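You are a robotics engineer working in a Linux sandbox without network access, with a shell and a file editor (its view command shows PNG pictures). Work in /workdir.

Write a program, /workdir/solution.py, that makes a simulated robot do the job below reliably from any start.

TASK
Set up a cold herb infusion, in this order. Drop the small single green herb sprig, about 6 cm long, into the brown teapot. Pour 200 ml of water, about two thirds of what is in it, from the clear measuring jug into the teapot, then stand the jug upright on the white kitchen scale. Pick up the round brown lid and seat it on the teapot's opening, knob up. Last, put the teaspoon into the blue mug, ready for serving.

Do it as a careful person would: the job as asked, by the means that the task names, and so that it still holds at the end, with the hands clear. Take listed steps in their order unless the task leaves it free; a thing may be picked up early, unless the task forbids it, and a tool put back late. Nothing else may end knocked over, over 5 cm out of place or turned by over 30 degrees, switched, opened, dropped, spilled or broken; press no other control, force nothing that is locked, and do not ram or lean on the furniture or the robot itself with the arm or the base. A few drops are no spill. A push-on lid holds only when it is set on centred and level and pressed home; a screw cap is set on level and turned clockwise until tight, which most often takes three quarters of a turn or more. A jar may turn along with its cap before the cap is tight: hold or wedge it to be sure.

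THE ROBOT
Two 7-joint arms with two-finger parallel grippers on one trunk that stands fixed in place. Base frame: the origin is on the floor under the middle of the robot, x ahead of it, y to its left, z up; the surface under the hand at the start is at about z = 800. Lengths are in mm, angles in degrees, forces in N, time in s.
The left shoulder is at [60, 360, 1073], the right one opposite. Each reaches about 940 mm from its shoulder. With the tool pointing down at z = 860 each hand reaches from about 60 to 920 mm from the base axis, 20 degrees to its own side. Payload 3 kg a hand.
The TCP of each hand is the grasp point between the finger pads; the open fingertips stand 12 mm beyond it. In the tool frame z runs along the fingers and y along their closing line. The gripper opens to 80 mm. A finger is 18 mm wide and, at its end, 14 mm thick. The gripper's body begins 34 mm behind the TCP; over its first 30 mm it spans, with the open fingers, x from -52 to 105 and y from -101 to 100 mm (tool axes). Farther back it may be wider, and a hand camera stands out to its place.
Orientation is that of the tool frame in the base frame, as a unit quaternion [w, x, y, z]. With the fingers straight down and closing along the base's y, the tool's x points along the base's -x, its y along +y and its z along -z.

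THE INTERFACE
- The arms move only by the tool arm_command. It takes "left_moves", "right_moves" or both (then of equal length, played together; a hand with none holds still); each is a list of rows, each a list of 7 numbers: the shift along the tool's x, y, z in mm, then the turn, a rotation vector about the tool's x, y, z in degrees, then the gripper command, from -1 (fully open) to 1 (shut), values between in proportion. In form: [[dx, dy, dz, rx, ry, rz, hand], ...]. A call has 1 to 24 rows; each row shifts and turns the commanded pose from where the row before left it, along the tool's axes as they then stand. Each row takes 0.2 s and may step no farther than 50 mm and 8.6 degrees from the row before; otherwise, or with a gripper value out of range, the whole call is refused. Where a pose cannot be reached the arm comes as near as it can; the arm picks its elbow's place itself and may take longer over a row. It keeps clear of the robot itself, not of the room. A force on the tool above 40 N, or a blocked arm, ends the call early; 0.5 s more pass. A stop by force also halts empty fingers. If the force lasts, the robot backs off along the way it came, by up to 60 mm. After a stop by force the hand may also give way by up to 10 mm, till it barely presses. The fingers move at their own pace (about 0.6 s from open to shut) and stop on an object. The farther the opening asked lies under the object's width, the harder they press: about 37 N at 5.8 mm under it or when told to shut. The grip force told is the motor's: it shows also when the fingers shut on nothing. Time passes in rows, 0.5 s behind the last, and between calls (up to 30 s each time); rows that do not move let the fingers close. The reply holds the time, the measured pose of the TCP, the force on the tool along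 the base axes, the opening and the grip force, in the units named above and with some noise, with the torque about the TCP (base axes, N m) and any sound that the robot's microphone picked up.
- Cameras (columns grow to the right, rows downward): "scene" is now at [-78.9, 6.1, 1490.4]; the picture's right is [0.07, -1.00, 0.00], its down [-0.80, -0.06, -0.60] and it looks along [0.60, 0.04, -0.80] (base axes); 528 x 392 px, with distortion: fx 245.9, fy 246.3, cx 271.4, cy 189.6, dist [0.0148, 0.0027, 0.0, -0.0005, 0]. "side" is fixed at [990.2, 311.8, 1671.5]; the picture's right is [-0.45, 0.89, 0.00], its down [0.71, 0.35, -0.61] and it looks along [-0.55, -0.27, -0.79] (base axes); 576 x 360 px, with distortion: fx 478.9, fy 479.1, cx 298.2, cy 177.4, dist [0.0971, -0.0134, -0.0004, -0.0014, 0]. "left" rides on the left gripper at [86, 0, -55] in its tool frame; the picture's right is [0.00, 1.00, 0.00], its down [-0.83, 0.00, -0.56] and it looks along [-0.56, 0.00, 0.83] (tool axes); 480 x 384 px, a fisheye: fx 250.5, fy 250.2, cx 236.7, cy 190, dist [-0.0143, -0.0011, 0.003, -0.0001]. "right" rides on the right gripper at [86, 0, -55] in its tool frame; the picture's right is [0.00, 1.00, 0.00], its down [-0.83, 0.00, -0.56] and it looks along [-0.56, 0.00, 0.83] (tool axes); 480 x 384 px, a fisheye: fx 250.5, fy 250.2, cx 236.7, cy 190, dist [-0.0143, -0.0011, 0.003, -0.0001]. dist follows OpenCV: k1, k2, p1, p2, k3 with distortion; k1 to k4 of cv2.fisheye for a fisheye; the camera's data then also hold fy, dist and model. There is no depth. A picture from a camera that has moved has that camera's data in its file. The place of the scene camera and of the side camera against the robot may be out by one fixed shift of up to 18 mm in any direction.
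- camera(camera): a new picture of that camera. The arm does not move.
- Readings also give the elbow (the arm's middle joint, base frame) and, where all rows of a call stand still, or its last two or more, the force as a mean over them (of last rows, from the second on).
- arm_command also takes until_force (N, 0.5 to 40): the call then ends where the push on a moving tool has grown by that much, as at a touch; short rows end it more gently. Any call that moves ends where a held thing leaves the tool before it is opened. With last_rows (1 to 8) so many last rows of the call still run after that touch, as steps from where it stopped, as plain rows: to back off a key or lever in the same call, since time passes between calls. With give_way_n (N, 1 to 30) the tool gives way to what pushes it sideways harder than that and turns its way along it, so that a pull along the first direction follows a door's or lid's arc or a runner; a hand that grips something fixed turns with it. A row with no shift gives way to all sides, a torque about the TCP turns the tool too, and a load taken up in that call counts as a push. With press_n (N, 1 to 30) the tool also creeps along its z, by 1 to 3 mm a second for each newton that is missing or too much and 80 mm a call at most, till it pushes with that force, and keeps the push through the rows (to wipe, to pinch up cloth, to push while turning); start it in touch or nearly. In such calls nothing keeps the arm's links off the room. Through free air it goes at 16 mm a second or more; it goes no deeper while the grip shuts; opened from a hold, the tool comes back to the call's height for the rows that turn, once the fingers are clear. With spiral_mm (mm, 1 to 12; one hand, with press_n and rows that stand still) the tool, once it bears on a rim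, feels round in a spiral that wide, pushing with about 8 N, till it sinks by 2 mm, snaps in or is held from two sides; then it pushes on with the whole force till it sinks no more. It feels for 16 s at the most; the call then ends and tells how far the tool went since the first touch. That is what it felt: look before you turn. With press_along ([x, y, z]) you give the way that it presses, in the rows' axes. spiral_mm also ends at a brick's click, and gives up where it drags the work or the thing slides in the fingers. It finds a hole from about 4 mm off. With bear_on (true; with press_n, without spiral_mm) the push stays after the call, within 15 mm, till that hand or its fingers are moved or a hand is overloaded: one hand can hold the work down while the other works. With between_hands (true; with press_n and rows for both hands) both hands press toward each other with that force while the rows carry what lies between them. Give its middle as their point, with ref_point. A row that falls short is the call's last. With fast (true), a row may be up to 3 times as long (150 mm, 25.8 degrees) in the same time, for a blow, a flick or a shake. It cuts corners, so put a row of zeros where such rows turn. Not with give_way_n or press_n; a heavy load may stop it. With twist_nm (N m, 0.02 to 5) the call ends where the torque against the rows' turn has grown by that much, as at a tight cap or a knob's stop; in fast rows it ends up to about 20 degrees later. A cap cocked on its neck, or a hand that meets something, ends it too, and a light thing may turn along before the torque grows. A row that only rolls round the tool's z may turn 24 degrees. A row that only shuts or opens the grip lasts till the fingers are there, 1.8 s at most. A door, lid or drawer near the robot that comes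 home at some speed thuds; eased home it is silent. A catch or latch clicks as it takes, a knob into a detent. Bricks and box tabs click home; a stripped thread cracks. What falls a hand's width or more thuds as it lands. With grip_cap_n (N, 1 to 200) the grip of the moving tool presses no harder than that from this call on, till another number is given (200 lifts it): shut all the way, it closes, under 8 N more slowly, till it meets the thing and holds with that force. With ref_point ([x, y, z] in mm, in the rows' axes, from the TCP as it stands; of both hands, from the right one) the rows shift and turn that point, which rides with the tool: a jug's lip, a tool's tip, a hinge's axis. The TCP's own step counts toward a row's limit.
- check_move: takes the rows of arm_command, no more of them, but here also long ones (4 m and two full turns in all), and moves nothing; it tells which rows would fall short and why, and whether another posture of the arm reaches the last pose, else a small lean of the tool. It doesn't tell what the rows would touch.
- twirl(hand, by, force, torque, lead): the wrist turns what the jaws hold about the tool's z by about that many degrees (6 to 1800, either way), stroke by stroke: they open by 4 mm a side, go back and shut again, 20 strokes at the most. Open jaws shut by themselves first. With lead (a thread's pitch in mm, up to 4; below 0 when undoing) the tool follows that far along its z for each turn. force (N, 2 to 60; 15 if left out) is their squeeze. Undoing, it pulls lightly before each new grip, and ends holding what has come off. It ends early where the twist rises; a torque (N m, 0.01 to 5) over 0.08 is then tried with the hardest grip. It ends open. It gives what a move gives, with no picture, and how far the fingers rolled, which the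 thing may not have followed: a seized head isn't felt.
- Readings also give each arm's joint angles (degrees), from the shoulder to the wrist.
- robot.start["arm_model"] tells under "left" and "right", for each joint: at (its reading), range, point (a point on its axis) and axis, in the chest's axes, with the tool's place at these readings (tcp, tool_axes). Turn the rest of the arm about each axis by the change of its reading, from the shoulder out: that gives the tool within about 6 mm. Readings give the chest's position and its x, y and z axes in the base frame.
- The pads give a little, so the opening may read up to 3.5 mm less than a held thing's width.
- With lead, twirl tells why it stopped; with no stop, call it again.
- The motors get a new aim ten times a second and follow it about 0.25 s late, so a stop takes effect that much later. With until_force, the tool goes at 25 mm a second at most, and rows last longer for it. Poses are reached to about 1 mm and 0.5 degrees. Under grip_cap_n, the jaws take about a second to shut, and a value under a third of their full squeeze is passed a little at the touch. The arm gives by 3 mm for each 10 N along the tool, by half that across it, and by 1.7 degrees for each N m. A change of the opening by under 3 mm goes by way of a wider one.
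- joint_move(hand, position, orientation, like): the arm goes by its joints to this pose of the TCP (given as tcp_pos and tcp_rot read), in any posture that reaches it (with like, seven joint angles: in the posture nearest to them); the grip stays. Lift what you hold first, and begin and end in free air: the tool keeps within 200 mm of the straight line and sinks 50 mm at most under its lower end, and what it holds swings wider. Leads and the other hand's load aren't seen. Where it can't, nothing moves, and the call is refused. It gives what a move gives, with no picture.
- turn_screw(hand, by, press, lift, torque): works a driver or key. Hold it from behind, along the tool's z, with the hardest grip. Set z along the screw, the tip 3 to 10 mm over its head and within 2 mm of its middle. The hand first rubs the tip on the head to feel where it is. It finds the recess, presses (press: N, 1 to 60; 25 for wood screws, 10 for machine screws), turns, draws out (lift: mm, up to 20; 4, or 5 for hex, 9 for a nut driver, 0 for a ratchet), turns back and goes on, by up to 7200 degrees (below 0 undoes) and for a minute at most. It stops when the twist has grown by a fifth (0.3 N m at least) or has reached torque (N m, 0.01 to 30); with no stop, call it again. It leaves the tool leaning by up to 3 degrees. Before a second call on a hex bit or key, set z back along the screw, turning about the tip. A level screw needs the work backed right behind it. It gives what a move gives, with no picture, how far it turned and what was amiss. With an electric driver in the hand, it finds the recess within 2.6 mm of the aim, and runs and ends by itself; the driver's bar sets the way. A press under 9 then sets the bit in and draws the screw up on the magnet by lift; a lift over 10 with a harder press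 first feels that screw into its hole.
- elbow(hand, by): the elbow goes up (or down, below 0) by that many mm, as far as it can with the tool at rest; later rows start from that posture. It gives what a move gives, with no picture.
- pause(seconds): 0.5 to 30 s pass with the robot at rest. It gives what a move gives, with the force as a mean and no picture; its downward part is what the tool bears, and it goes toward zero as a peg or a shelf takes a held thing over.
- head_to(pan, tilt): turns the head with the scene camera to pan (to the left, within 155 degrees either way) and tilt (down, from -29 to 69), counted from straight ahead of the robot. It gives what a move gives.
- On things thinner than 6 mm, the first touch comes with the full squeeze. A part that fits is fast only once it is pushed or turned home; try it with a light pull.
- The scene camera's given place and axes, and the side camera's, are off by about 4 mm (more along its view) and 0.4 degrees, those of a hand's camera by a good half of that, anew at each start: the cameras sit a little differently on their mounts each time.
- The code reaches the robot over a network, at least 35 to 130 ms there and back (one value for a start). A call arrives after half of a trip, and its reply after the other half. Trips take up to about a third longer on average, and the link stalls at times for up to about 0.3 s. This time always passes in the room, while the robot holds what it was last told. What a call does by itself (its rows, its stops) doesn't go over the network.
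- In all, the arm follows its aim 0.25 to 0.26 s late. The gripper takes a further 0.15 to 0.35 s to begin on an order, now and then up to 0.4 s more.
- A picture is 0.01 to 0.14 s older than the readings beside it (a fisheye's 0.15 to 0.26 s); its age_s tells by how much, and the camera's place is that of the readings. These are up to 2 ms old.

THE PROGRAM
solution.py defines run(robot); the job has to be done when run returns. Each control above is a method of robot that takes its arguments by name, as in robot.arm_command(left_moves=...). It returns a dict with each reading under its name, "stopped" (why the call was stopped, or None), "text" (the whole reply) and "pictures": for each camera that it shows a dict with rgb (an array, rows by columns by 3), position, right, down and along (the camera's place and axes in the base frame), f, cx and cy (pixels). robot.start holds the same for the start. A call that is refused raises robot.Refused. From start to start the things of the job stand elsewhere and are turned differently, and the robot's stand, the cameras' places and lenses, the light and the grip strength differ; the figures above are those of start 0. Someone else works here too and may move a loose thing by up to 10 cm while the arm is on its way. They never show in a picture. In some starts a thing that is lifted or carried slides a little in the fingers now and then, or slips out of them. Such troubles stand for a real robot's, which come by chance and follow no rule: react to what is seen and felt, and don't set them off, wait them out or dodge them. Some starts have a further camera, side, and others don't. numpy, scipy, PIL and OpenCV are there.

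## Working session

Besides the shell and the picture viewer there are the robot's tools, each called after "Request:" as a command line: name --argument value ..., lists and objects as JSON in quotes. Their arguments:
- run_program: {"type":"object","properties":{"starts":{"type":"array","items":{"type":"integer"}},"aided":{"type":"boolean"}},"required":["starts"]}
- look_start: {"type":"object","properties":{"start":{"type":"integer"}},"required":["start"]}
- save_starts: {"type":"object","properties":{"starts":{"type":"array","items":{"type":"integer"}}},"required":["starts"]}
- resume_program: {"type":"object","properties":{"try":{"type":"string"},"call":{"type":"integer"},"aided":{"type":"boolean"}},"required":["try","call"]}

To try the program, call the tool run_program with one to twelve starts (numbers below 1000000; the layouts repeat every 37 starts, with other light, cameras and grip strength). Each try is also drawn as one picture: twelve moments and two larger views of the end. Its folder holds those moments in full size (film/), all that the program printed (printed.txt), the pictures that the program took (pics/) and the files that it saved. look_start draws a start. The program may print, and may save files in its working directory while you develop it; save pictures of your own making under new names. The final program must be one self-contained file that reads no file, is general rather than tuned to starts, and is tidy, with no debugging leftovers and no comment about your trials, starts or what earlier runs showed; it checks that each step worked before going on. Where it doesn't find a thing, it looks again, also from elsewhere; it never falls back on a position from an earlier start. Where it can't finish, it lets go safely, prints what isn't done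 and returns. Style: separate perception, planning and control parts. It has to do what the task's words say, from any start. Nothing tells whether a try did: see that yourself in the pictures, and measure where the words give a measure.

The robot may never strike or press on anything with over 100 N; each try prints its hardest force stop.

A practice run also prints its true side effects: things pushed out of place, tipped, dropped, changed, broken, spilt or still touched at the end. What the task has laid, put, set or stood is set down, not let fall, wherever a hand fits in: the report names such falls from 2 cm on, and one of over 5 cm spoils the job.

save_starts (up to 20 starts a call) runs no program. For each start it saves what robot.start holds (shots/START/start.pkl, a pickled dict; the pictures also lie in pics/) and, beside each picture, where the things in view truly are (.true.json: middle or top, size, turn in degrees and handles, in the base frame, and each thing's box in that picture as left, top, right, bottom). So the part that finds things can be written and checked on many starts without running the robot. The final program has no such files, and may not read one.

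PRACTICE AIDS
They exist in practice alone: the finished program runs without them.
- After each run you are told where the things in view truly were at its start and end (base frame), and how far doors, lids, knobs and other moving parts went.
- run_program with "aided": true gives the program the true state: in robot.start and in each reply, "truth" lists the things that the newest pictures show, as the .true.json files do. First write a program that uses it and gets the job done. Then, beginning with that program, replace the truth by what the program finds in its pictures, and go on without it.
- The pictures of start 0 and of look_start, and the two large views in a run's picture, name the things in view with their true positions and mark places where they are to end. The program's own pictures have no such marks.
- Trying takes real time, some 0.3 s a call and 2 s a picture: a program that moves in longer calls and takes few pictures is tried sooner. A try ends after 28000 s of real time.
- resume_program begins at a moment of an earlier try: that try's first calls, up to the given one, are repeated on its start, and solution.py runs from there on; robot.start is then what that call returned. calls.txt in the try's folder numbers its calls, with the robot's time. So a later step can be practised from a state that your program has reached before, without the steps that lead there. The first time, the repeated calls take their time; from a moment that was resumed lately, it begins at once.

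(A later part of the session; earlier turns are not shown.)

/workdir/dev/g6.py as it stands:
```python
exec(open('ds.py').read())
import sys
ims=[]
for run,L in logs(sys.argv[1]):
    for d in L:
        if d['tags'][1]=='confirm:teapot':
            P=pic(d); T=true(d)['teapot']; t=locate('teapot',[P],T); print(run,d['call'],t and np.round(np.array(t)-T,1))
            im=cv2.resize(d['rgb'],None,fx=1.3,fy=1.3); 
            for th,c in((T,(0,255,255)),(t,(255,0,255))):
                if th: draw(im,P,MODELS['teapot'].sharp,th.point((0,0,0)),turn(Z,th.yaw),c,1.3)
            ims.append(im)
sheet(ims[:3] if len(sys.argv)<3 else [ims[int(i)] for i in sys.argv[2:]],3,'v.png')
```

Request:
run_program --starts '[29,1,17,24,12,9,8,28]' --aided true

```text
start 29: the program ran to its end; ended at 512 s after 279 calls; force stops 0; side effects: none; picture: runs/018_start29/film.png
truly, at the start (base frame, mm): marjoram sprig middle [355.0, 164.0, 806.0], turned -136.0 degrees; teapot middle [596.0, 50.0, 859.0], turned 0.0 degrees; measuring jug middle [587.0, 258.0, 872.0], turned 17.0 degrees; kitchen scale pan top [478.0, 450.0, 818.0], turned -90.0 degrees; teapot lid middle [384.0, 36.0, 820.0], turned -149.0 degrees; teaspoon middle [466.0, -163.0, 807.0], turned 46.0 degrees; mug middle [575.0, -293.0, 847.0], turned -12.0 degrees; lemon sign middle [744.0, 310.0, 928.0], turned -84.0 degrees; rose jar clasp middle [704.0, 212.0, 910.0], turned to 9.0 degrees (shut 184.0, open 9.0); rose sign middle [783.0, 223.0, 929.0], turned -90.0 degrees; bottle cap middle [703.0, 399.0, 913.0], turned 162.0 degrees; bottle cap middle [657.0, 455.0, 913.0], turned 3.0 degrees; bottle cap middle [697.0, 441.0, 894.0], turned 108.0 degrees; ramekin middle [710.0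, -200.0, 823.0], turned -90.0 degrees; dropper cap middle [655.0, 497.0, 875.0], turned -117.0 degrees; dropper cap middle [745.0, 398.0, 875.0], turned 160.0 degrees
truly, at the end (base frame, mm): marjoram sprig middle [576.0, 60.0, 834.0], turned 13.0 degrees; teapot middle [596.0, 50.0, 859.0], turned 0.0 degrees; measuring jug middle [491.0, 435.0, 890.0], turned -69.0 degrees; kitchen scale pan top [478.0, 450.0, 818.0], turned -90.0 degrees; teapot lid middle [600.0, 50.0, 929.0], turned -149.0 degrees; teaspoon middle [551.0, -274.0, 868.0], turned -59.0 degrees; mug middle [575.0, -293.0, 847.0], turned -12.0 degrees; bottle cap middle [657.0, 455.0, 913.0], turned 3.0 degrees; dropper cap middle [655.0, 497.0, 875.0], turned -117.0 degrees; bottle cap middle [703.0, 399.0, 913.0], turned 162.0 degrees; bottle cap middle [697.0, 441.0, 894.0], turned 108.0 degrees; lemon sign middle [744.0, 310.0, 928.0], turned -84.0 degrees; dropper cap middle [695.0, 480.0, 875.0], turned 73.0 degrees; dropper cap middle [683.0, 523.0, 875.0], turned -134.0 degrees; oil bottle middle [657.0, 455.0, 863.0], turned 3.0 degrees; flour scoop middle [510.0, -405.0, 821.0], turned 174.0 degrees
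truly, parts that move: rose jar clasp turns from 184 (shut) to 9 (open) degrees: 9 at the start, 9 to 9 on the way, 9 at the end; kitchen scale tare button slides from 0 (shut) to 2 (open) mm: -0 at the start, -0 to -0 on the way, -0 at the end; chamomile jar clasp turns from 184 (shut) to 9 (open) degrees: 9 at the start, 9 to 9 on the way, 9 at the end; rose jar lid turns from 0 (shut) to 221 (open) degrees: 221 at the start, 221 to 221 on the way, 221 at the end; bottle drawer slides from 0 (shut) to 310 (open) mm: 0 at the start, 0 to 0 on the way, 0 at the end; packing drawer slides from 0 (shut) to 310 (open) mm: 0 at the start, 0 to 0 on the way, 0 at the end
Setback: the sprig is no longer in the hand. | The scale shows 260 g: about 200 ml have left the jug. | All four steps are done.

start 1: the program ran to its end; ended at 454 s after 289 calls; force stops 0; side effects: none; picture: runs/018_start1/film.png
truly, at the start (base frame, mm): marjoram sprig middle [450.0, 165.0, 806.0], turned 50.0 degrees; teapot middle [646.0, 0.0, 859.0], turned 0.0 degrees; measuring jug middle [625.0, 169.0, 872.0], turned 180.0 degrees; kitchen scale pan top [528.0, 400.0, 818.0], turned -90.0 degrees; teapot lid middle [414.0, -7.0, 820.0], turned 2.0 degrees; teaspoon middle [434.0, -205.0, 807.0], turned -84.0 degrees; mug middle [538.0, -278.0, 847.0], turned 53.0 degrees; lemon sign middle [794.0, 260.0, 928.0], turned -84.0 degrees; rose jar clasp middle [754.0, 162.0, 910.0], turned to 9.0 degrees (shut 184.0, open 9.0); rose sign middle [833.0, 173.0, 929.0], turned -90.0 degrees; bottle cap middle [753.0, 349.0, 913.0], turned 162.0 degrees; bottle cap middle [707.0, 405.0, 913.0], turned 3.0 degrees; bottle cap middle [747.0, 391.0, 894.0], turned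 108.0 degrees; dropper cap middle [795.0, 348.0, 875.0], turned 160.0 degrees; lemon jar middle [791.0, 265.0, 876.0], turned -90.0 degrees; dropper cap middle [705.0, 447.0, 875.0], turned -117.0 degrees
truly, at the end (base frame, mm): marjoram sprig middle [723.0, 57.0, 804.0], turned -63.0 degrees; teapot middle [646.0, 0.0, 859.0], turned 0.0 degrees; measuring jug middle [625.0, 169.0, 872.0], turned 180.0 degrees; kitchen scale pan top [528.0, 400.0, 818.0], turned -90.0 degrees; teapot lid middle [414.0, -7.0, 820.0], turned 2.0 degrees; teaspoon middle [434.0, -205.0, 807.0], turned -84.0 degrees; mug middle [538.0, -278.0, 847.0], turned 53.0 degrees; bottle cap middle [707.0, 405.0, 913.0], turned 3.0 degrees; dropper cap middle [705.0, 447.0, 875.0], turned -117.0 degrees; kitchen scale middle [510.0, 400.0, 809.0], turned -90.0 degrees; flour scoop middle [560.0, -455.0, 821.0], turned 174.0 degrees; dropper cap middle [733.0, 473.0, 875.0], turned -134.0 degrees; kitchen scale tare button middle [424.0, 345.0, 819.0], slid to -0.0 (shut 0.0, open 2.0); dropper cap middle [745.0, 430.0, 875.0], turned 73.0 degrees; bottle cap middle [753.0, 349.0, 913.0], turned 162.0 degrees; bottle cap middle [747.0, 391.0, 894.0], turned 108.0 degrees
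truly, parts that move: rose jar clasp turns from 184 (shut) to 9 (open) degrees: 9 at the start, 9 to 9 on the way, 9 at the end; kitchen scale tare button slides from 0 (shut) to 2 (open) mm: -0 at the start, -0 to -0 on the way, -0 at the end; chamomile jar clasp turns from 184 (shut) to 9 (open) degrees: 9 at the start, 9 to 9 on the way, 9 at the end; rose jar lid turns from 0 (shut) to 221 (open) degrees: 221 at the start, 221 to 221 on the way, 221 at the end; bottle drawer slides from 0 (shut) to 310 (open) mm: 0 at the start, 0 to 0 on the way, 0 at the end
Setback: the sprig is no longer in the hand. | Setback: there is no room to grasp the sprig. | Setback: there is no room to grasp the sprig. | Setback: there is no room to grasp the sprig. | Setback: there is no room to grasp the sprig. | Setback: there is no room to grasp the sprig. | Setback: there is no room to grasp the sprig. | Setback: there is no room to grasp the sprig. | Stopping: 8 attempts did not do it. Not done: the sprig into the teapot; 200 ml of water into the teapot and the jug onto the scale; the lid onto the teapot; the teaspoon into the mug.

start 17: the program ran to its end; ended at 651 s after 365 calls; force stops 0; side effects: none; picture: runs/018_start17/film.png
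truly, at the start (base frame, mm): marjoram sprig middle [350.0, 164.0, 806.0], turned -158.0 degrees; teapot middle [596.0, 0.0, 859.0], turned 0.0 degrees; measuring jug middle [547.0, 193.0, 872.0], turned -29.0 degrees; kitchen scale pan top [478.0, 400.0, 818.0], turned -90.0 degrees; teapot lid middle [385.0, -66.0, 820.0], turned -55.0 degrees; teaspoon middle [450.0, -170.0, 807.0], turned 0.0 degrees; mug middle [412.0, -239.0, 847.0], turned -4.0 degrees; lemon sign middle [744.0, 260.0, 928.0], turned -84.0 degrees; bottle cap middle [703.0, 349.0, 913.0], turned 162.0 degrees; rose sign middle [783.0, 172.0, 929.0], turned -90.0 degrees; bottle cap middle [658.0, 405.0, 913.0], turned 3.0 degrees; rose jar clasp middle [704.0, 162.0, 910.0], turned to 9.0 degrees (shut 184.0, open 9.0); bottle cap middle [697.0, 391.0, 894.0], turned 108.0 degrees; dropper cap middle [745.0, 348.0, 875.0], turned 160.0 degrees; bottle cap middle [772.0, 381.0, 913.0], turned 175.0 degrees; bottle cap middle [745.0, 409.0, 904.0], turned -161.0 degrees
truly, at the end (base frame, mm): marjoram sprig middle [604.0, 29.0, 834.0], turned -144.0 degrees; teapot middle [597.0, 1.0, 859.0], turned -2.0 degrees; measuring jug middle [486.0, 382.0, 890.0], turned -71.0 degrees; kitchen scale pan top [478.0, 400.0, 818.0], turned -90.0 degrees; teapot lid middle [600.0, 0.0, 929.0], turned -48.0 degrees; teaspoon middle [388.0, -227.0, 866.0], turned -59.0 degrees; mug middle [412.0, -239.0, 847.0], turned -4.0 degrees; bottle cap middle [658.0, 405.0, 913.0], turned 3.0 degrees; dropper cap middle [655.0, 447.0, 875.0], turned -117.0 degrees; dropper cap middle [683.0, 472.0, 875.0], turned -134.0 degrees; bottle cap middle [703.0, 349.0, 913.0], turned 162.0 degrees; dropper cap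 middle [695.0, 430.0, 875.0], turned 73.0 degrees; bottle cap middle [697.0, 391.0, 894.0], turned 108.0 degrees; oil bottle middle [732.0, 447.0, 904.0], turned -161.0 degrees; oil bottle middle [658.0, 405.0, 863.0], turned 3.0 degrees; flour scoop middle [510.0, -455.0, 821.0], turned 174.0 degrees
truly, parts that move: rose jar clasp turns from 184 (shut) to 9 (open) degrees: 9 at the start, 9 to 9 on the way, 9 at the end; kitchen scale tare button slides from 0 (shut) to 2 (open) mm: -0 at the start, -0 to -0 on the way, -0 at the end; chamomile jar clasp turns from 184 (shut) to 9 (open) degrees: 9 at the start, 9 to 9 on the way, 9 at the end; rose jar lid turns from 0 (shut) to 221 (open) degrees: 221 at the start, 221 to 221 on the way, 221 at the end; bottle drawer slides from 0 (shut) to 310 (open) mm: 0 at the start, 0 to 0 on the way, 0 at the end; packing drawer slides from 0 (shut) to 310 (open) mm: 0 at the start, 0 to 0 on the way, 0 at the end
Setback: the grip on the jug has changed from 3.4 to 2.8 mm. | The scale shows 259 g: about 201 ml have left the jug. | Setback: the spoon is no longer where it was. | All four steps are done.

start 24: the program ran to its end; ended at 587 s after 322 calls; force stops 1, the hardest at 43 N; side effects: none; picture: runs/018_start24/film.png
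truly, at the start (base frame, mm): marjoram sprig middle [401.0, 188.0, 806.0], turned -56.0 degrees; teapot middle [646.0, 0.0, 859.0], turned 0.0 degrees; measuring jug middle [631.0, 187.0, 872.0], turned 35.0 degrees; kitchen scale pan top [528.0, 400.0, 818.0], turned -90.0 degrees; teapot lid middle [438.0, -80.0, 820.0], turned 64.0 degrees; teaspoon middle [634.0, -211.0, 807.0], turned 156.0 degrees; mug middle [558.0, -334.0, 847.0], turned -1.0 degrees; lemon sign middle [794.0, 260.0, 928.0], turned -84.0 degrees; bottle cap middle [708.0, 405.0, 913.0], turned 3.0 degrees; bottle cap middle [753.0, 349.0, 913.0], turned 162.0 degrees; rose jar clasp middle [754.0, 162.0, 910.0], turned to 9.0 degrees (shut 184.0, open 9.0); rose sign middle [833.0, 172.0, 929.0], turned -90.0 degrees; bottle cap middle [747.0, 391.0, 894.0], turned 108.0 degrees; dropper cap middle [705.0, 447.0, 875.0], turned -117.0 degrees; kitchen scale tare button middle [424.0, 345.0, 819.0], slid to -0.0 (shut 0.0, open 2.0); dropper cap middle [745.0, 430.0, 875.0], turned 73.0 degrees
truly, at the end (base frame, mm): marjoram sprig middle [626.0, 25.0, 834.0], turned -139.0 degrees; teapot middle [647.0, 0.0, 859.0], turned 0.0 degrees; measuring jug middle [536.0, 410.0, 890.0], turned 73.0 degrees; kitchen scale pan top [528.0, 400.0, 818.0], turned -90.0 degrees; teapot lid middle [653.0, 1.0, 929.0], turned 69.0 degrees; teaspoon middle [530.0, -328.0, 865.0], turned -30.0 degrees; mug middle [558.0, -334.0, 847.0], turned -1.0 degrees; bottle cap middle [708.0, 405.0, 913.0], turned 3.0 degrees; dropper cap middle [705.0, 447.0, 875.0], turned -117.0 degrees; kitchen scale middle [510.0, 400.0, 809.0], turned -90.0 degrees; flour scoop middle [560.0, -455.0, 821.0], turned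 174.0 degrees; dropper cap middle [733.0, 472.0, 875.0], turned -134.0 degrees; kitchen scale tare button middle [424.0, 345.0, 819.0], slid to -0.0 (shut 0.0, open 2.0); bottle cap middle [753.0, 349.0, 913.0], turned 162.0 degrees; dropper cap middle [745.0, 430.0, 875.0], turned 73.0 degrees; bottle cap middle [747.0, 391.0, 894.0], turned 108.0 degrees
truly, parts that move: rose jar clasp turns from 184 (shut) to 9 (open) degrees: 9 at the start, 9 to 9 on the way, 9 at the end; kitchen scale tare button slides from 0 (shut) to 2 (open) mm: -0 at the start, -0 to -0 on the way, -0 at the end; chamomile jar clasp turns from 184 (shut) to 9 (open) degrees: 9 at the start, 9 to 9 on the way, 9 at the end; rose jar lid turns from 0 (shut) to 221 (open) degrees: 221 at the start, 221 to 221 on the way, 221 at the end; bottle drawer slides from 0 (shut) to 310 (open) mm: 0 at the start, 0 to 0 on the way, 0 at the end; packing drawer slides from 0 (shut) to 310 (open) mm: 0 at the start, 0 to 0 on the way, 0 at the end
Setback: the fingers missed the sprig: they shut to 0.1 mm. | The scale shows 259 g: about 201 ml have left the jug. | All four steps are done.

start 12: the program ran to its end; ended at 869 s after 462 calls; force stops 0; side effects: none; picture: runs/018_start12/film.png
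truly, at the start (base frame, mm): marjoram sprig middle [478.0, 75.0, 806.0], turned 38.0 degrees; teapot middle [696.0, 0.0, 859.0], turned 0.0 degrees; measuring jug middle [526.0, 207.0, 872.0], turned -166.0 degrees; kitchen scale pan top [578.0, 400.0, 818.0], turned -90.0 degrees; teapot lid middle [485.0, -34.0, 820.0], turned -22.0 degrees; teaspoon middle [498.0, -263.0, 807.0], turned 31.0 degrees; mug middle [676.0, -264.0, 847.0], turned 54.0 degrees; kitchen scale tare button middle [474.0, 345.0, 819.0], slid to -0.0 (shut 0.0, open 2.0); kitchen scale middle [560.0, 400.0, 809.0], turned -90.0 degrees; bottle cap middle [758.0, 405.0, 913.0], turned 3.0 degrees; lemon sign middle [844.0, 260.0, 928.0], turned -84.0 degrees; rose jar clasp middle [804.0, 162.0, 910.0], turned to 9.0 degrees (shut 184.0, open 9.0); bottle cap middle [803.0, 349.0, 913.0], turned 162.0 degrees; dropper cap middle [755.0, 447.0, 875.0], turned -117.0 degrees; bottle cap middle [797.0, 391.0, 894.0], turned 108.0 degrees
truly, at the end (base frame, mm): marjoram sprig middle [690.0, -4.0, 814.0], turned 54.0 degrees; teapot middle [696.0, 0.0, 859.0], turned 1.0 degrees; measuring jug middle [530.0, 210.0, 872.0], turned 177.0 degrees; kitchen scale pan top [578.0, 400.0, 818.0], turned -90.0 degrees; teapot lid middle [485.0, -34.0, 820.0], turned -22.0 degrees; teaspoon middle [498.0, -263.0, 807.0], turned 31.0 degrees; mug middle [676.0, -264.0, 847.0], turned 54.0 degrees; kitchen scale tare button middle [474.0, 345.0, 819.0], slid to -0.0 (shut 0.0, open 2.0); kitchen scale middle [560.0, 400.0, 809.0], turned -90.0 degrees; bottle cap middle [758.0, 405.0, 913.0], turned 3.0 degrees; flour scoop middle [610.0, -455.0, 821.0], turned 174.0 degrees; dropper cap middle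 [755.0, 447.0, 875.0], turned -117.0 degrees; dropper cap middle [783.0, 472.0, 875.0], turned -134.0 degrees; dropper cap middle [795.0, 430.0, 875.0], turned 73.0 degrees; bottle cap middle [803.0, 349.0, 913.0], turned 162.0 degrees; bottle cap middle [797.0, 391.0, 894.0], turned 108.0 degrees
truly, parts that move: kitchen scale tare button slides from 0 (shut) to 2 (open) mm: -0 at the start, -0 to -0 on the way, -0 at the end; rose jar clasp turns from 184 (shut) to 9 (open) degrees: 9 at the start, 9 to 9 on the way, 9 at the end; chamomile jar clasp turns from 184 (shut) to 9 (open) degrees: 9 at the start, 9 to 9 on the way, 9 at the end; rose jar lid turns from 0 (shut) to 221 (open) degrees: 221 at the start, 221 to 221 on the way, 221 at the end; bottle drawer slides from 0 (shut) to 310 (open) mm: 0 at the start, 0 to 0 on the way, 0 at the end
Setback: the teapot is no longer where it was. | Setback: the teapot is no longer where it was. | Setback: the teapot is no longer where it was. | Setback: the teapot is no longer where it was. | Setback: the grip on the jug has changed from 4.1 to 3.2 mm. | Setback: the left arm stopped (fell short of its pose). | Setback: the teapot is no longer where it was. | Setback: the teapot is no longer where it was. | Stopping: 8 attempts did not do it. Not done: 200 ml of water into the teapot and the jug onto the scale; the lid onto the teapot; the teaspoon into the mug.

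start 9: the program ran to its end; ended at 507 s after 278 calls; force stops 0; side effects: none; picture: runs/018_start9/film.png
truly, at the start (base frame, mm): marjoram sprig middle [382.0, -16.0, 806.0], turned -111.0 degrees; teapot middle [596.0, -50.0, 859.0], turned 0.0 degrees; measuring jug middle [457.0, 181.0, 872.0], turned 173.0 degrees; kitchen scale pan top [478.0, 350.0, 818.0], turned -90.0 degrees; teapot lid middle [413.0, -127.0, 820.0], turned 2.0 degrees; teaspoon middle [493.0, -425.0, 807.0], turned -177.0 degrees; mug middle [387.0, -319.0, 847.0], turned 143.0 degrees; lemon sign middle [744.0, 210.0, 928.0], turned -84.0 degrees; rose sign middle [783.0, 122.0, 929.0], turned -90.0 degrees; bottle cap middle [703.0, 299.0, 913.0], turned 162.0 degrees; rose jar clasp middle [704.0, 112.0, 910.0], turned to 9.0 degrees (shut 184.0, open 9.0); bottle cap middle [657.0, 355.0, 913.0], turned 3.0 degrees; bottle cap middle [697.0, 341.0, 894.0], turned 108.0 degrees; dropper cap middle [745.0, 298.0, 875.0], turned 160.0 degrees; bottle cap middle [772.0, 331.0, 913.0], turned 175.0 degrees; lavender jar clasp middle [803.0, 285.0, 911.0], turned to 9.0 degrees (shut 184.0, open 9.0)
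truly, at the end (base frame, mm): marjoram sprig middle [623.0, -49.0, 834.0], turned -109.0 degrees; teapot middle [596.0, -50.0, 859.0], turned 0.0 degrees; measuring jug middle [470.0, 337.0, 890.0], turned -132.0 degrees; kitchen scale pan top [478.0, 350.0, 818.0], turned -90.0 degrees; teapot lid middle [599.0, -51.0, 929.0], turned 2.0 degrees; teaspoon middle [388.0, -331.0, 866.0], turned 17.0 degrees; mug middle [387.0, -319.0, 847.0], turned 143.0 degrees; bottle cap middle [657.0, 355.0, 913.0], turned 3.0 degrees; dropper cap middle [655.0, 397.0, 875.0], turned -117.0 degrees; dropper cap middle [683.0, 422.0, 875.0], turned -134.0 degrees; dropper cap middle [695.0, 380.0, 875.0], turned 73.0 degrees; bottle cap middle [697.0, 341.0, 894.0], turned 108.0 degrees; wire lever middle [799.0, 495.0, 1017.0], turned to 0.0 degrees (shut 34.0, open 0.0); bottle cap middle [703.0, 299.0, 913.0], turned 162.0 degrees; bottle stopper middle [815.0, 508.0, 1065.0], turned to 0.0 degrees (shut 0.0, open 115.0); oil bottle middle [732.0, 397.0, 904.0], turned -161.0 degrees
truly, parts that move: rose jar clasp turns from 184 (shut) to 9 (open) degrees: 9 at the start, 9 to 9 on the way, 9 at the end; lavender jar clasp turns from 184 (shut) to 9 (open) degrees: 9 at the start, 9 to 9 on the way, 9 at the end; wire lever turns from 34 (shut) to 0 (open) degrees: 0 at the start, 0 to 0 on the way, 0 at the end; bottle stopper turns from 0 (shut) to 115 (open) degrees: 0 at the start, 0 to 0 on the way, 0 at the end; chamomile jar clasp turns from 184 (shut) to 9 (open) degrees: 9 at the start, 9 to 9 on the way, 9 at the end; rose jar lid turns from 0 (shut) to 221 (open) degrees: 221 at the start, 221 to 221 on the way, 221 at the end; bottle drawer slides from 0 (shut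) to 310 (open) mm: 0 at the start, 0 to 0 on the way, 0 at the end; kitchen scale tare button slides from 0 (shut) to 2 (open) mm: -0 at the start, -0 to -0 on the way, -0 at the end
Setback: the fingers missed the sprig: they shut to 0.0 mm. | The scale shows 257 g: about 203 ml have left the jug. | All four steps are done.

start 8: the program ran to its end; ended at 401 s after 230 calls; force stops 0; side effects: none; picture: runs/018_start8/film.png
truly, at the start (base frame, mm): marjoram sprig middle [481.0, 94.0, 806.0], turned 171.0 degrees; teapot middle [696.0, -50.0, 859.0], turned 0.0 degrees; measuring jug middle [648.0, 169.0, 872.0], turned -1.0 degrees; kitchen scale pan top [578.0, 350.0, 818.0], turned -90.0 degrees; teapot lid middle [492.0, -52.0, 820.0], turned -68.0 degrees; teaspoon middle [519.0, -235.0, 807.0], turned 60.0 degrees; mug middle [619.0, -384.0, 847.0], turned 91.0 degrees; lemon sign middle [844.0, 210.0, 928.0], turned -84.0 degrees; bottle cap middle [757.0, 355.0, 913.0], turned 3.0 degrees; rose jar clasp middle [804.0, 112.0, 910.0], turned to 9.0 degrees (shut 184.0, open 9.0); bottle cap middle [803.0, 299.0, 913.0], turned 162.0 degrees; rose sign middle [883.0, 123.0, 929.0], turned -90.0 degrees; kitchen scale tare button middle [474.0, 295.0, 819.0], slid to -0.0 (shut 0.0, open 2.0); bottle cap middle [797.0, 341.0, 894.0], turned 108.0 degrees; dropper cap middle [755.0, 397.0, 875.0], turned -117.0 degrees; kitchen scale middle [560.0, 350.0, 809.0], turned -90.0 degrees
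truly, at the end (base frame, mm): marjoram sprig middle [714.0, -15.0, 834.0], turned -37.0 degrees; teapot middle [696.0, -50.0, 859.0], turned 0.0 degrees; measuring jug middle [572.0, 339.0, 890.0], turned -119.0 degrees; kitchen scale pan top [578.0, 350.0, 818.0], turned -90.0 degrees; teapot lid middle [697.0, -51.0, 929.0], turned -69.0 degrees; teaspoon middle [629.0, -395.0, 866.0], turned -135.0 degrees; mug middle [619.0, -384.0, 847.0], turned 91.0 degrees; bottle cap middle [757.0, 355.0, 913.0], turned 3.0 degrees; kitchen scale middle [560.0, 350.0, 809.0], turned -90.0 degrees; kitchen scale tare button middle [474.0, 295.0, 819.0], slid to -0.0 (shut 0.0, open 2.0); dropper cap middle [755.0, 397.0, 875.0], turned -117.0 degrees; flour scoop middle [610.0, -505.0, 821.0], turned 174.0 degrees; dropper cap middle [783.0, 423.0, 875.0], turned -134.0 degrees; dropper cap middle [795.0, 380.0, 875.0], turned 73.0 degrees; bottle cap middle [797.0, 341.0, 894.0], turned 108.0 degrees; oil bottle middle [757.0, 355.0, 863.0], turned 3.0 degrees
truly, parts that move: rose jar clasp turns from 184 (shut) to 9 (open) degrees: 9 at the start, 9 to 9 on the way, 9 at the end; kitchen scale tare button slides from 0 (shut) to 2 (open) mm: -0 at the start, -0 to -0 on the way, -0 at the end; chamomile jar clasp turns from 184 (shut) to 9 (open) degrees: 9 at the start, 9 to 9 on the way, 9 at the end; lavender jar clasp turns from 184 (shut) to 9 (open) degrees: 9 at the start, 9 to 9 on the way, 9 at the end; bottle drawer slides from 0 (shut) to 310 (open) mm: 0 at the start, 0 to 0 on the way, 0 at the end; rose jar lid turns from 0 (shut) to 221 (open) degrees: 221 at the start, 221 to 221 on the way, 221 at the end; packing drawer slides from 0 (shut) to 310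 (open) mm: 0 at the start, 0 to 0 on the way, 0 at the end
The scale shows 258 g: about 202 ml have left the jug. | All four steps are done.

start 28: the program ran to its end; ended at 509 s after 311 calls; force stops 0; side effects: teaspoon on the floor; picture: runs/018_start28/film.png
truly, at the start (base frame, mm): marjoram sprig middle [456.0, 108.0, 806.0], turned 79.0 degrees; teapot middle [646.0, 50.0, 859.0], turned 0.0 degrees; measuring jug middle [450.0, 251.0, 872.0], turned -87.0 degrees; kitchen scale pan top [528.0, 450.0, 818.0], turned -90.0 degrees; teapot lid middle [432.0, -17.0, 820.0], turned 73.0 degrees; teaspoon middle [562.0, -193.0, 807.0], turned -179.0 degrees; mug middle [554.0, -291.0, 847.0], turned -7.0 degrees; lemon sign middle [794.0, 310.0, 928.0], turned -84.0 degrees; bottle cap middle [708.0, 455.0, 913.0], turned 3.0 degrees; bottle cap middle [753.0, 399.0, 913.0], turned 162.0 degrees; bottle cap middle [747.0, 441.0, 894.0], turned 108.0 degrees; dropper cap middle [705.0, 497.0, 875.0], turned -117.0 degrees; rose jar clasp middle [754.0, 212.0, 910.0], turned to 9.0 degrees (shut 184.0, open 9.0); dropper cap middle [745.0, 480.0, 875.0], turned 73.0 degrees; rose sign middle [833.0, 222.0, 929.0], turned -90.0 degrees; dropper cap middle [795.0, 398.0, 875.0], turned 160.0 degrees
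truly, at the end (base frame, mm): marjoram sprig middle [661.0, 45.0, 834.0], turned -140.0 degrees; teapot middle [646.0, 50.0, 859.0], turned 0.0 degrees; measuring jug middle [526.0, 433.0, 890.0], turned -118.0 degrees; kitchen scale pan top [528.0, 450.0, 818.0], turned -90.0 degrees; teapot lid middle [651.0, 50.0, 929.0], turned 73.0 degrees; teaspoon middle [324.0, -337.0, 7.0], turned -119.0 degrees; mug middle [554.0, -291.0, 847.0], turned -7.0 degrees; bottle cap middle [708.0, 455.0, 913.0], turned 3.0 degrees; dropper cap middle [705.0, 497.0, 875.0], turned -117.0 degrees; kitchen scale middle [510.0, 450.0, 809.0], turned -90.0 degrees; kitchen scale tare button middle [424.0, 395.0, 819.0], slid to -0.0 (shut 0.0, open 2.0); bottle cap middle [753.0, 399.0, 913.0], turned 162.0 degrees; flour scoop middle [560.0, -405.0, 821.0], turned 174.0 degrees; bottle cap middle [747.0, 441.0, 894.0], turned 108.0 degrees; dropper cap middle [745.0, 480.0, 875.0], turned 73.0 degrees; dropper cap middle [733.0, 522.0, 875.0], turned -134.0 degrees
truly, parts that move: rose jar clasp turns from 184 (shut) to 9 (open) degrees: 9 at the start, 9 to 9 on the way, 9 at the end; kitchen scale tare button slides from 0 (shut) to 2 (open) mm: -0 at the start, -0 to -0 on the way, -0 at the end; chamomile jar clasp turns from 184 (shut) to 9 (open) degrees: 9 at the start, 9 to 9 on the way, 9 at the end; rose jar lid turns from 0 (shut) to 221 (open) degrees: 221 at the start, 221 to 221 on the way, 221 at the end; bottle drawer slides from 0 (shut) to 310 (open) mm: 0 at the start, 0 to 0 on the way, 0 at the end; packing drawer slides from 0 (shut) to 310 (open) mm: 0 at the start, 0 to 0 on the way, 0 at the end
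The scale shows 257 g: about 203 ml have left the jug. | Setback: the fingers missed the spoon: they shut to 0.0 mm. | Setback: the spoon is no longer in the hand. | Stopping: cannot find the spoon. Not done: the teaspoon into the mug.
```

```bash
cd /workdir/dev; cat tr.py; for s in 28 24; do echo == $s; grep -v "best_grasp" ../runs/018_start$s/out.txt | cut -c1-110; done; grep best_grasp ../runs/018_start28/out.txt | tail -6
```

```text
import pickle,sys,numpy as np
run=sys.argv[1]; a=int(sys.argv[2]); b=int(sys.argv[3]); side=sys.argv[4]; names=sys.argv[5:]
for n,m,c,r,t in pickle.load(open(f'/workdir/runs/{run}/trace.pkl','rb')):
    if a<=n<=b:
        print(n,m[:5],c[:10],'t%.1f'%r['time'],np.round(r[side+'_tcp_pos']).astype(int),'F',r[side+'_wrist_force'],'T',r[side+'_torque'],'w',r[side+'_grip_width'],r[side+'_grip_force'],(r.get('stopped') or '')[:40],r.get('heard',''),
          *[(k,np.round(t[k].get('centre',t[k].get('top'))).astype(int).tolist(),round(t[k]['yaw']),t[k].get('tilt','')) for k in names if k in t])
== 28
# touch pick False 0.0
# grasp sprig 26.9 32.8
  [46] heard: thud
# plan_pour az28 spin31 c38 dir62
# grasp jug 4.0 33.5
# touch stand_jug True 6.8
The scale shows 257 g: about 203 ml have left the jug.
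# touch pick False 0.0
# grasp lid 18.9 33.0
# measure_hold lid d[-0.  -3.4  0.6] sw0 f0.71
# touch seat_lid True 7.6
# touch pick False 0.0
Setback: the fingers missed the spoon: they shut to 0.0 mm.
# touch pick False 0.0
# grasp spoon 6.0 32.6
# plan_rest [ 676. -509.  813.   90.    0.   -0.   -0.]
Setback: the spoon is no longer in the hand.
  [273] heard: thud
  [274] heard: thud
Stopping: cannot find the spoon. Not done: the teaspoon into the mug.
== 24
# touch pick False 0.0
  [38] stopped in row 1 (left hand): the force on the tool passed its limit at 43 N (the readings
Setback: the fingers missed the sprig: they shut to 0.1 mm.
# touch pick False 0.0
# grasp sprig 26.5 33.5
# plan_pour az28 spin-27 c19 dir-106
# grasp jug 3.7 34.1
# touch stand_jug True 7.4
The scale shows 259 g: about 201 ml have left the jug.
# touch pick False 0.0
# grasp lid 18.9 34.1
# measure_hold lid d[-1.4 -0.4  2.5] sw0 f0.75
# touch seat_lid True 7.9
# touch pick False 0.0
# grasp spoon 6.3 34.0
# plan_rest [ 456. -160.  814.  151.   -0.   -0.   -0.]
# touch set_down False 0.0
# touch pick False 0.0
# grasp spoon 6.2 34.4
# measure_hold spoon d[-3.7  0.3  0. ] sw2 f0.60
# touch serve_spoon False 0.0
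All four steps are done.
# best_grasp None
# best_grasp right [ 589. -190.  817.   15.   -0.   45.    0.] m1.45 c14
# best_grasp right [ 588. -188.  817.   16.   -0.   45.   -0.] m1.49 c15
# best_grasp right [ 673. -236.  817.    1.   -0.   30.    0.] m0.38 c2
# best_grasp right [ 669. -236.  814.  181.    0.    0.    0.] m1.71 c12
# best_grasp right [ 666. -241.  814.  181.    0.    0.    0.] m1.86 c16
```

```bash
cd /workdir/dev; python3 g6.py '018_start12' 0 -2 -1; grep -E "plan_pour|Setb" ../runs/018_start12/out.txt | cut -c1-80
```

```text
018_start12 100 None
018_start12 154 None
018_start12 208 None
018_start12 262 None
018_start12 400 None
018_start12 454 None
# plan_pour az28 spin-48 c38 dir38
Setback: the teapot is no longer where it was.
# plan_pour az28 spin-48 c38 dir38
Setback: the teapot is no longer where it was.
# plan_pour az28 spin-48 c38 dir38
Setback: the teapot is no longer where it was.
# plan_pour az28 spin-49 c38 dir38
Setback: the teapot is no longer where it was.
# plan_pour az28 spin-50 c38 dir38
Setback: the grip on the jug has changed from 4.1 to 3.2 mm.
Setback: the left arm stopped (fell short of its pose).
# plan_pour az28 spin-55 c38 dir38
Setback: the teapot is no longer where it was.
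# plan_pour az28 spin-60 c38 dir38
Setback: the teapot is no longer where it was.
```

View /workdir/dev/v.png

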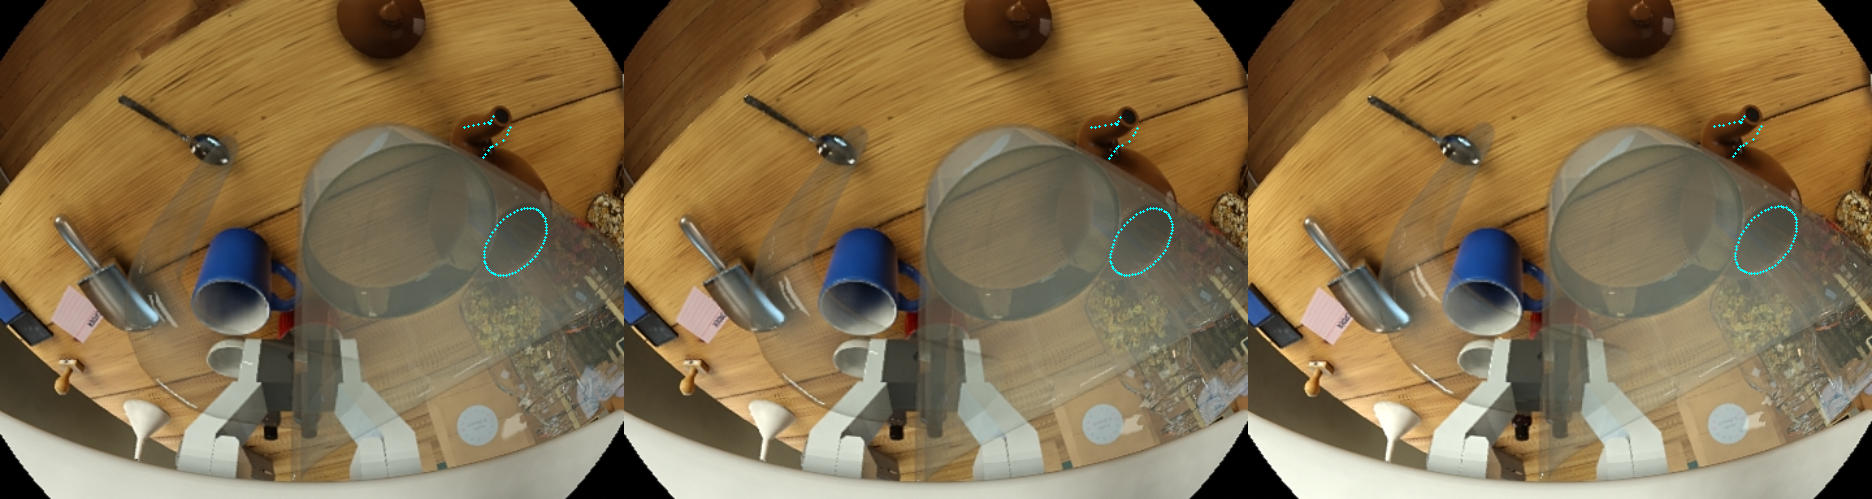

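```bash
cd /workdir/dev; wc -l src/*; cat build.sh
```

```text
  133 src/a_geometry.py
  487 src/b_perception.py
  408 src/c_planning.py
  526 src/d_control.py
 1554 total
#!/bin/bash
cd /workdir/dev
case $1 in
 aided) cat src/a_geometry.py aided_stub.py src/c_planning.py src/d_control.py logger.py > ../solution.py;;
 dev) cat src/a_geometry.py src/b_perception.py src/c_planning.py src/d_control.py logger.py > ../solution.py;;
 final) cat src/a_geometry.py src/b_perception.py src/c_planning.py src/d_control.py > ../solution.py;;
esac
python3 -m py_compile ../solution.py && wc -l ../solution.py
```

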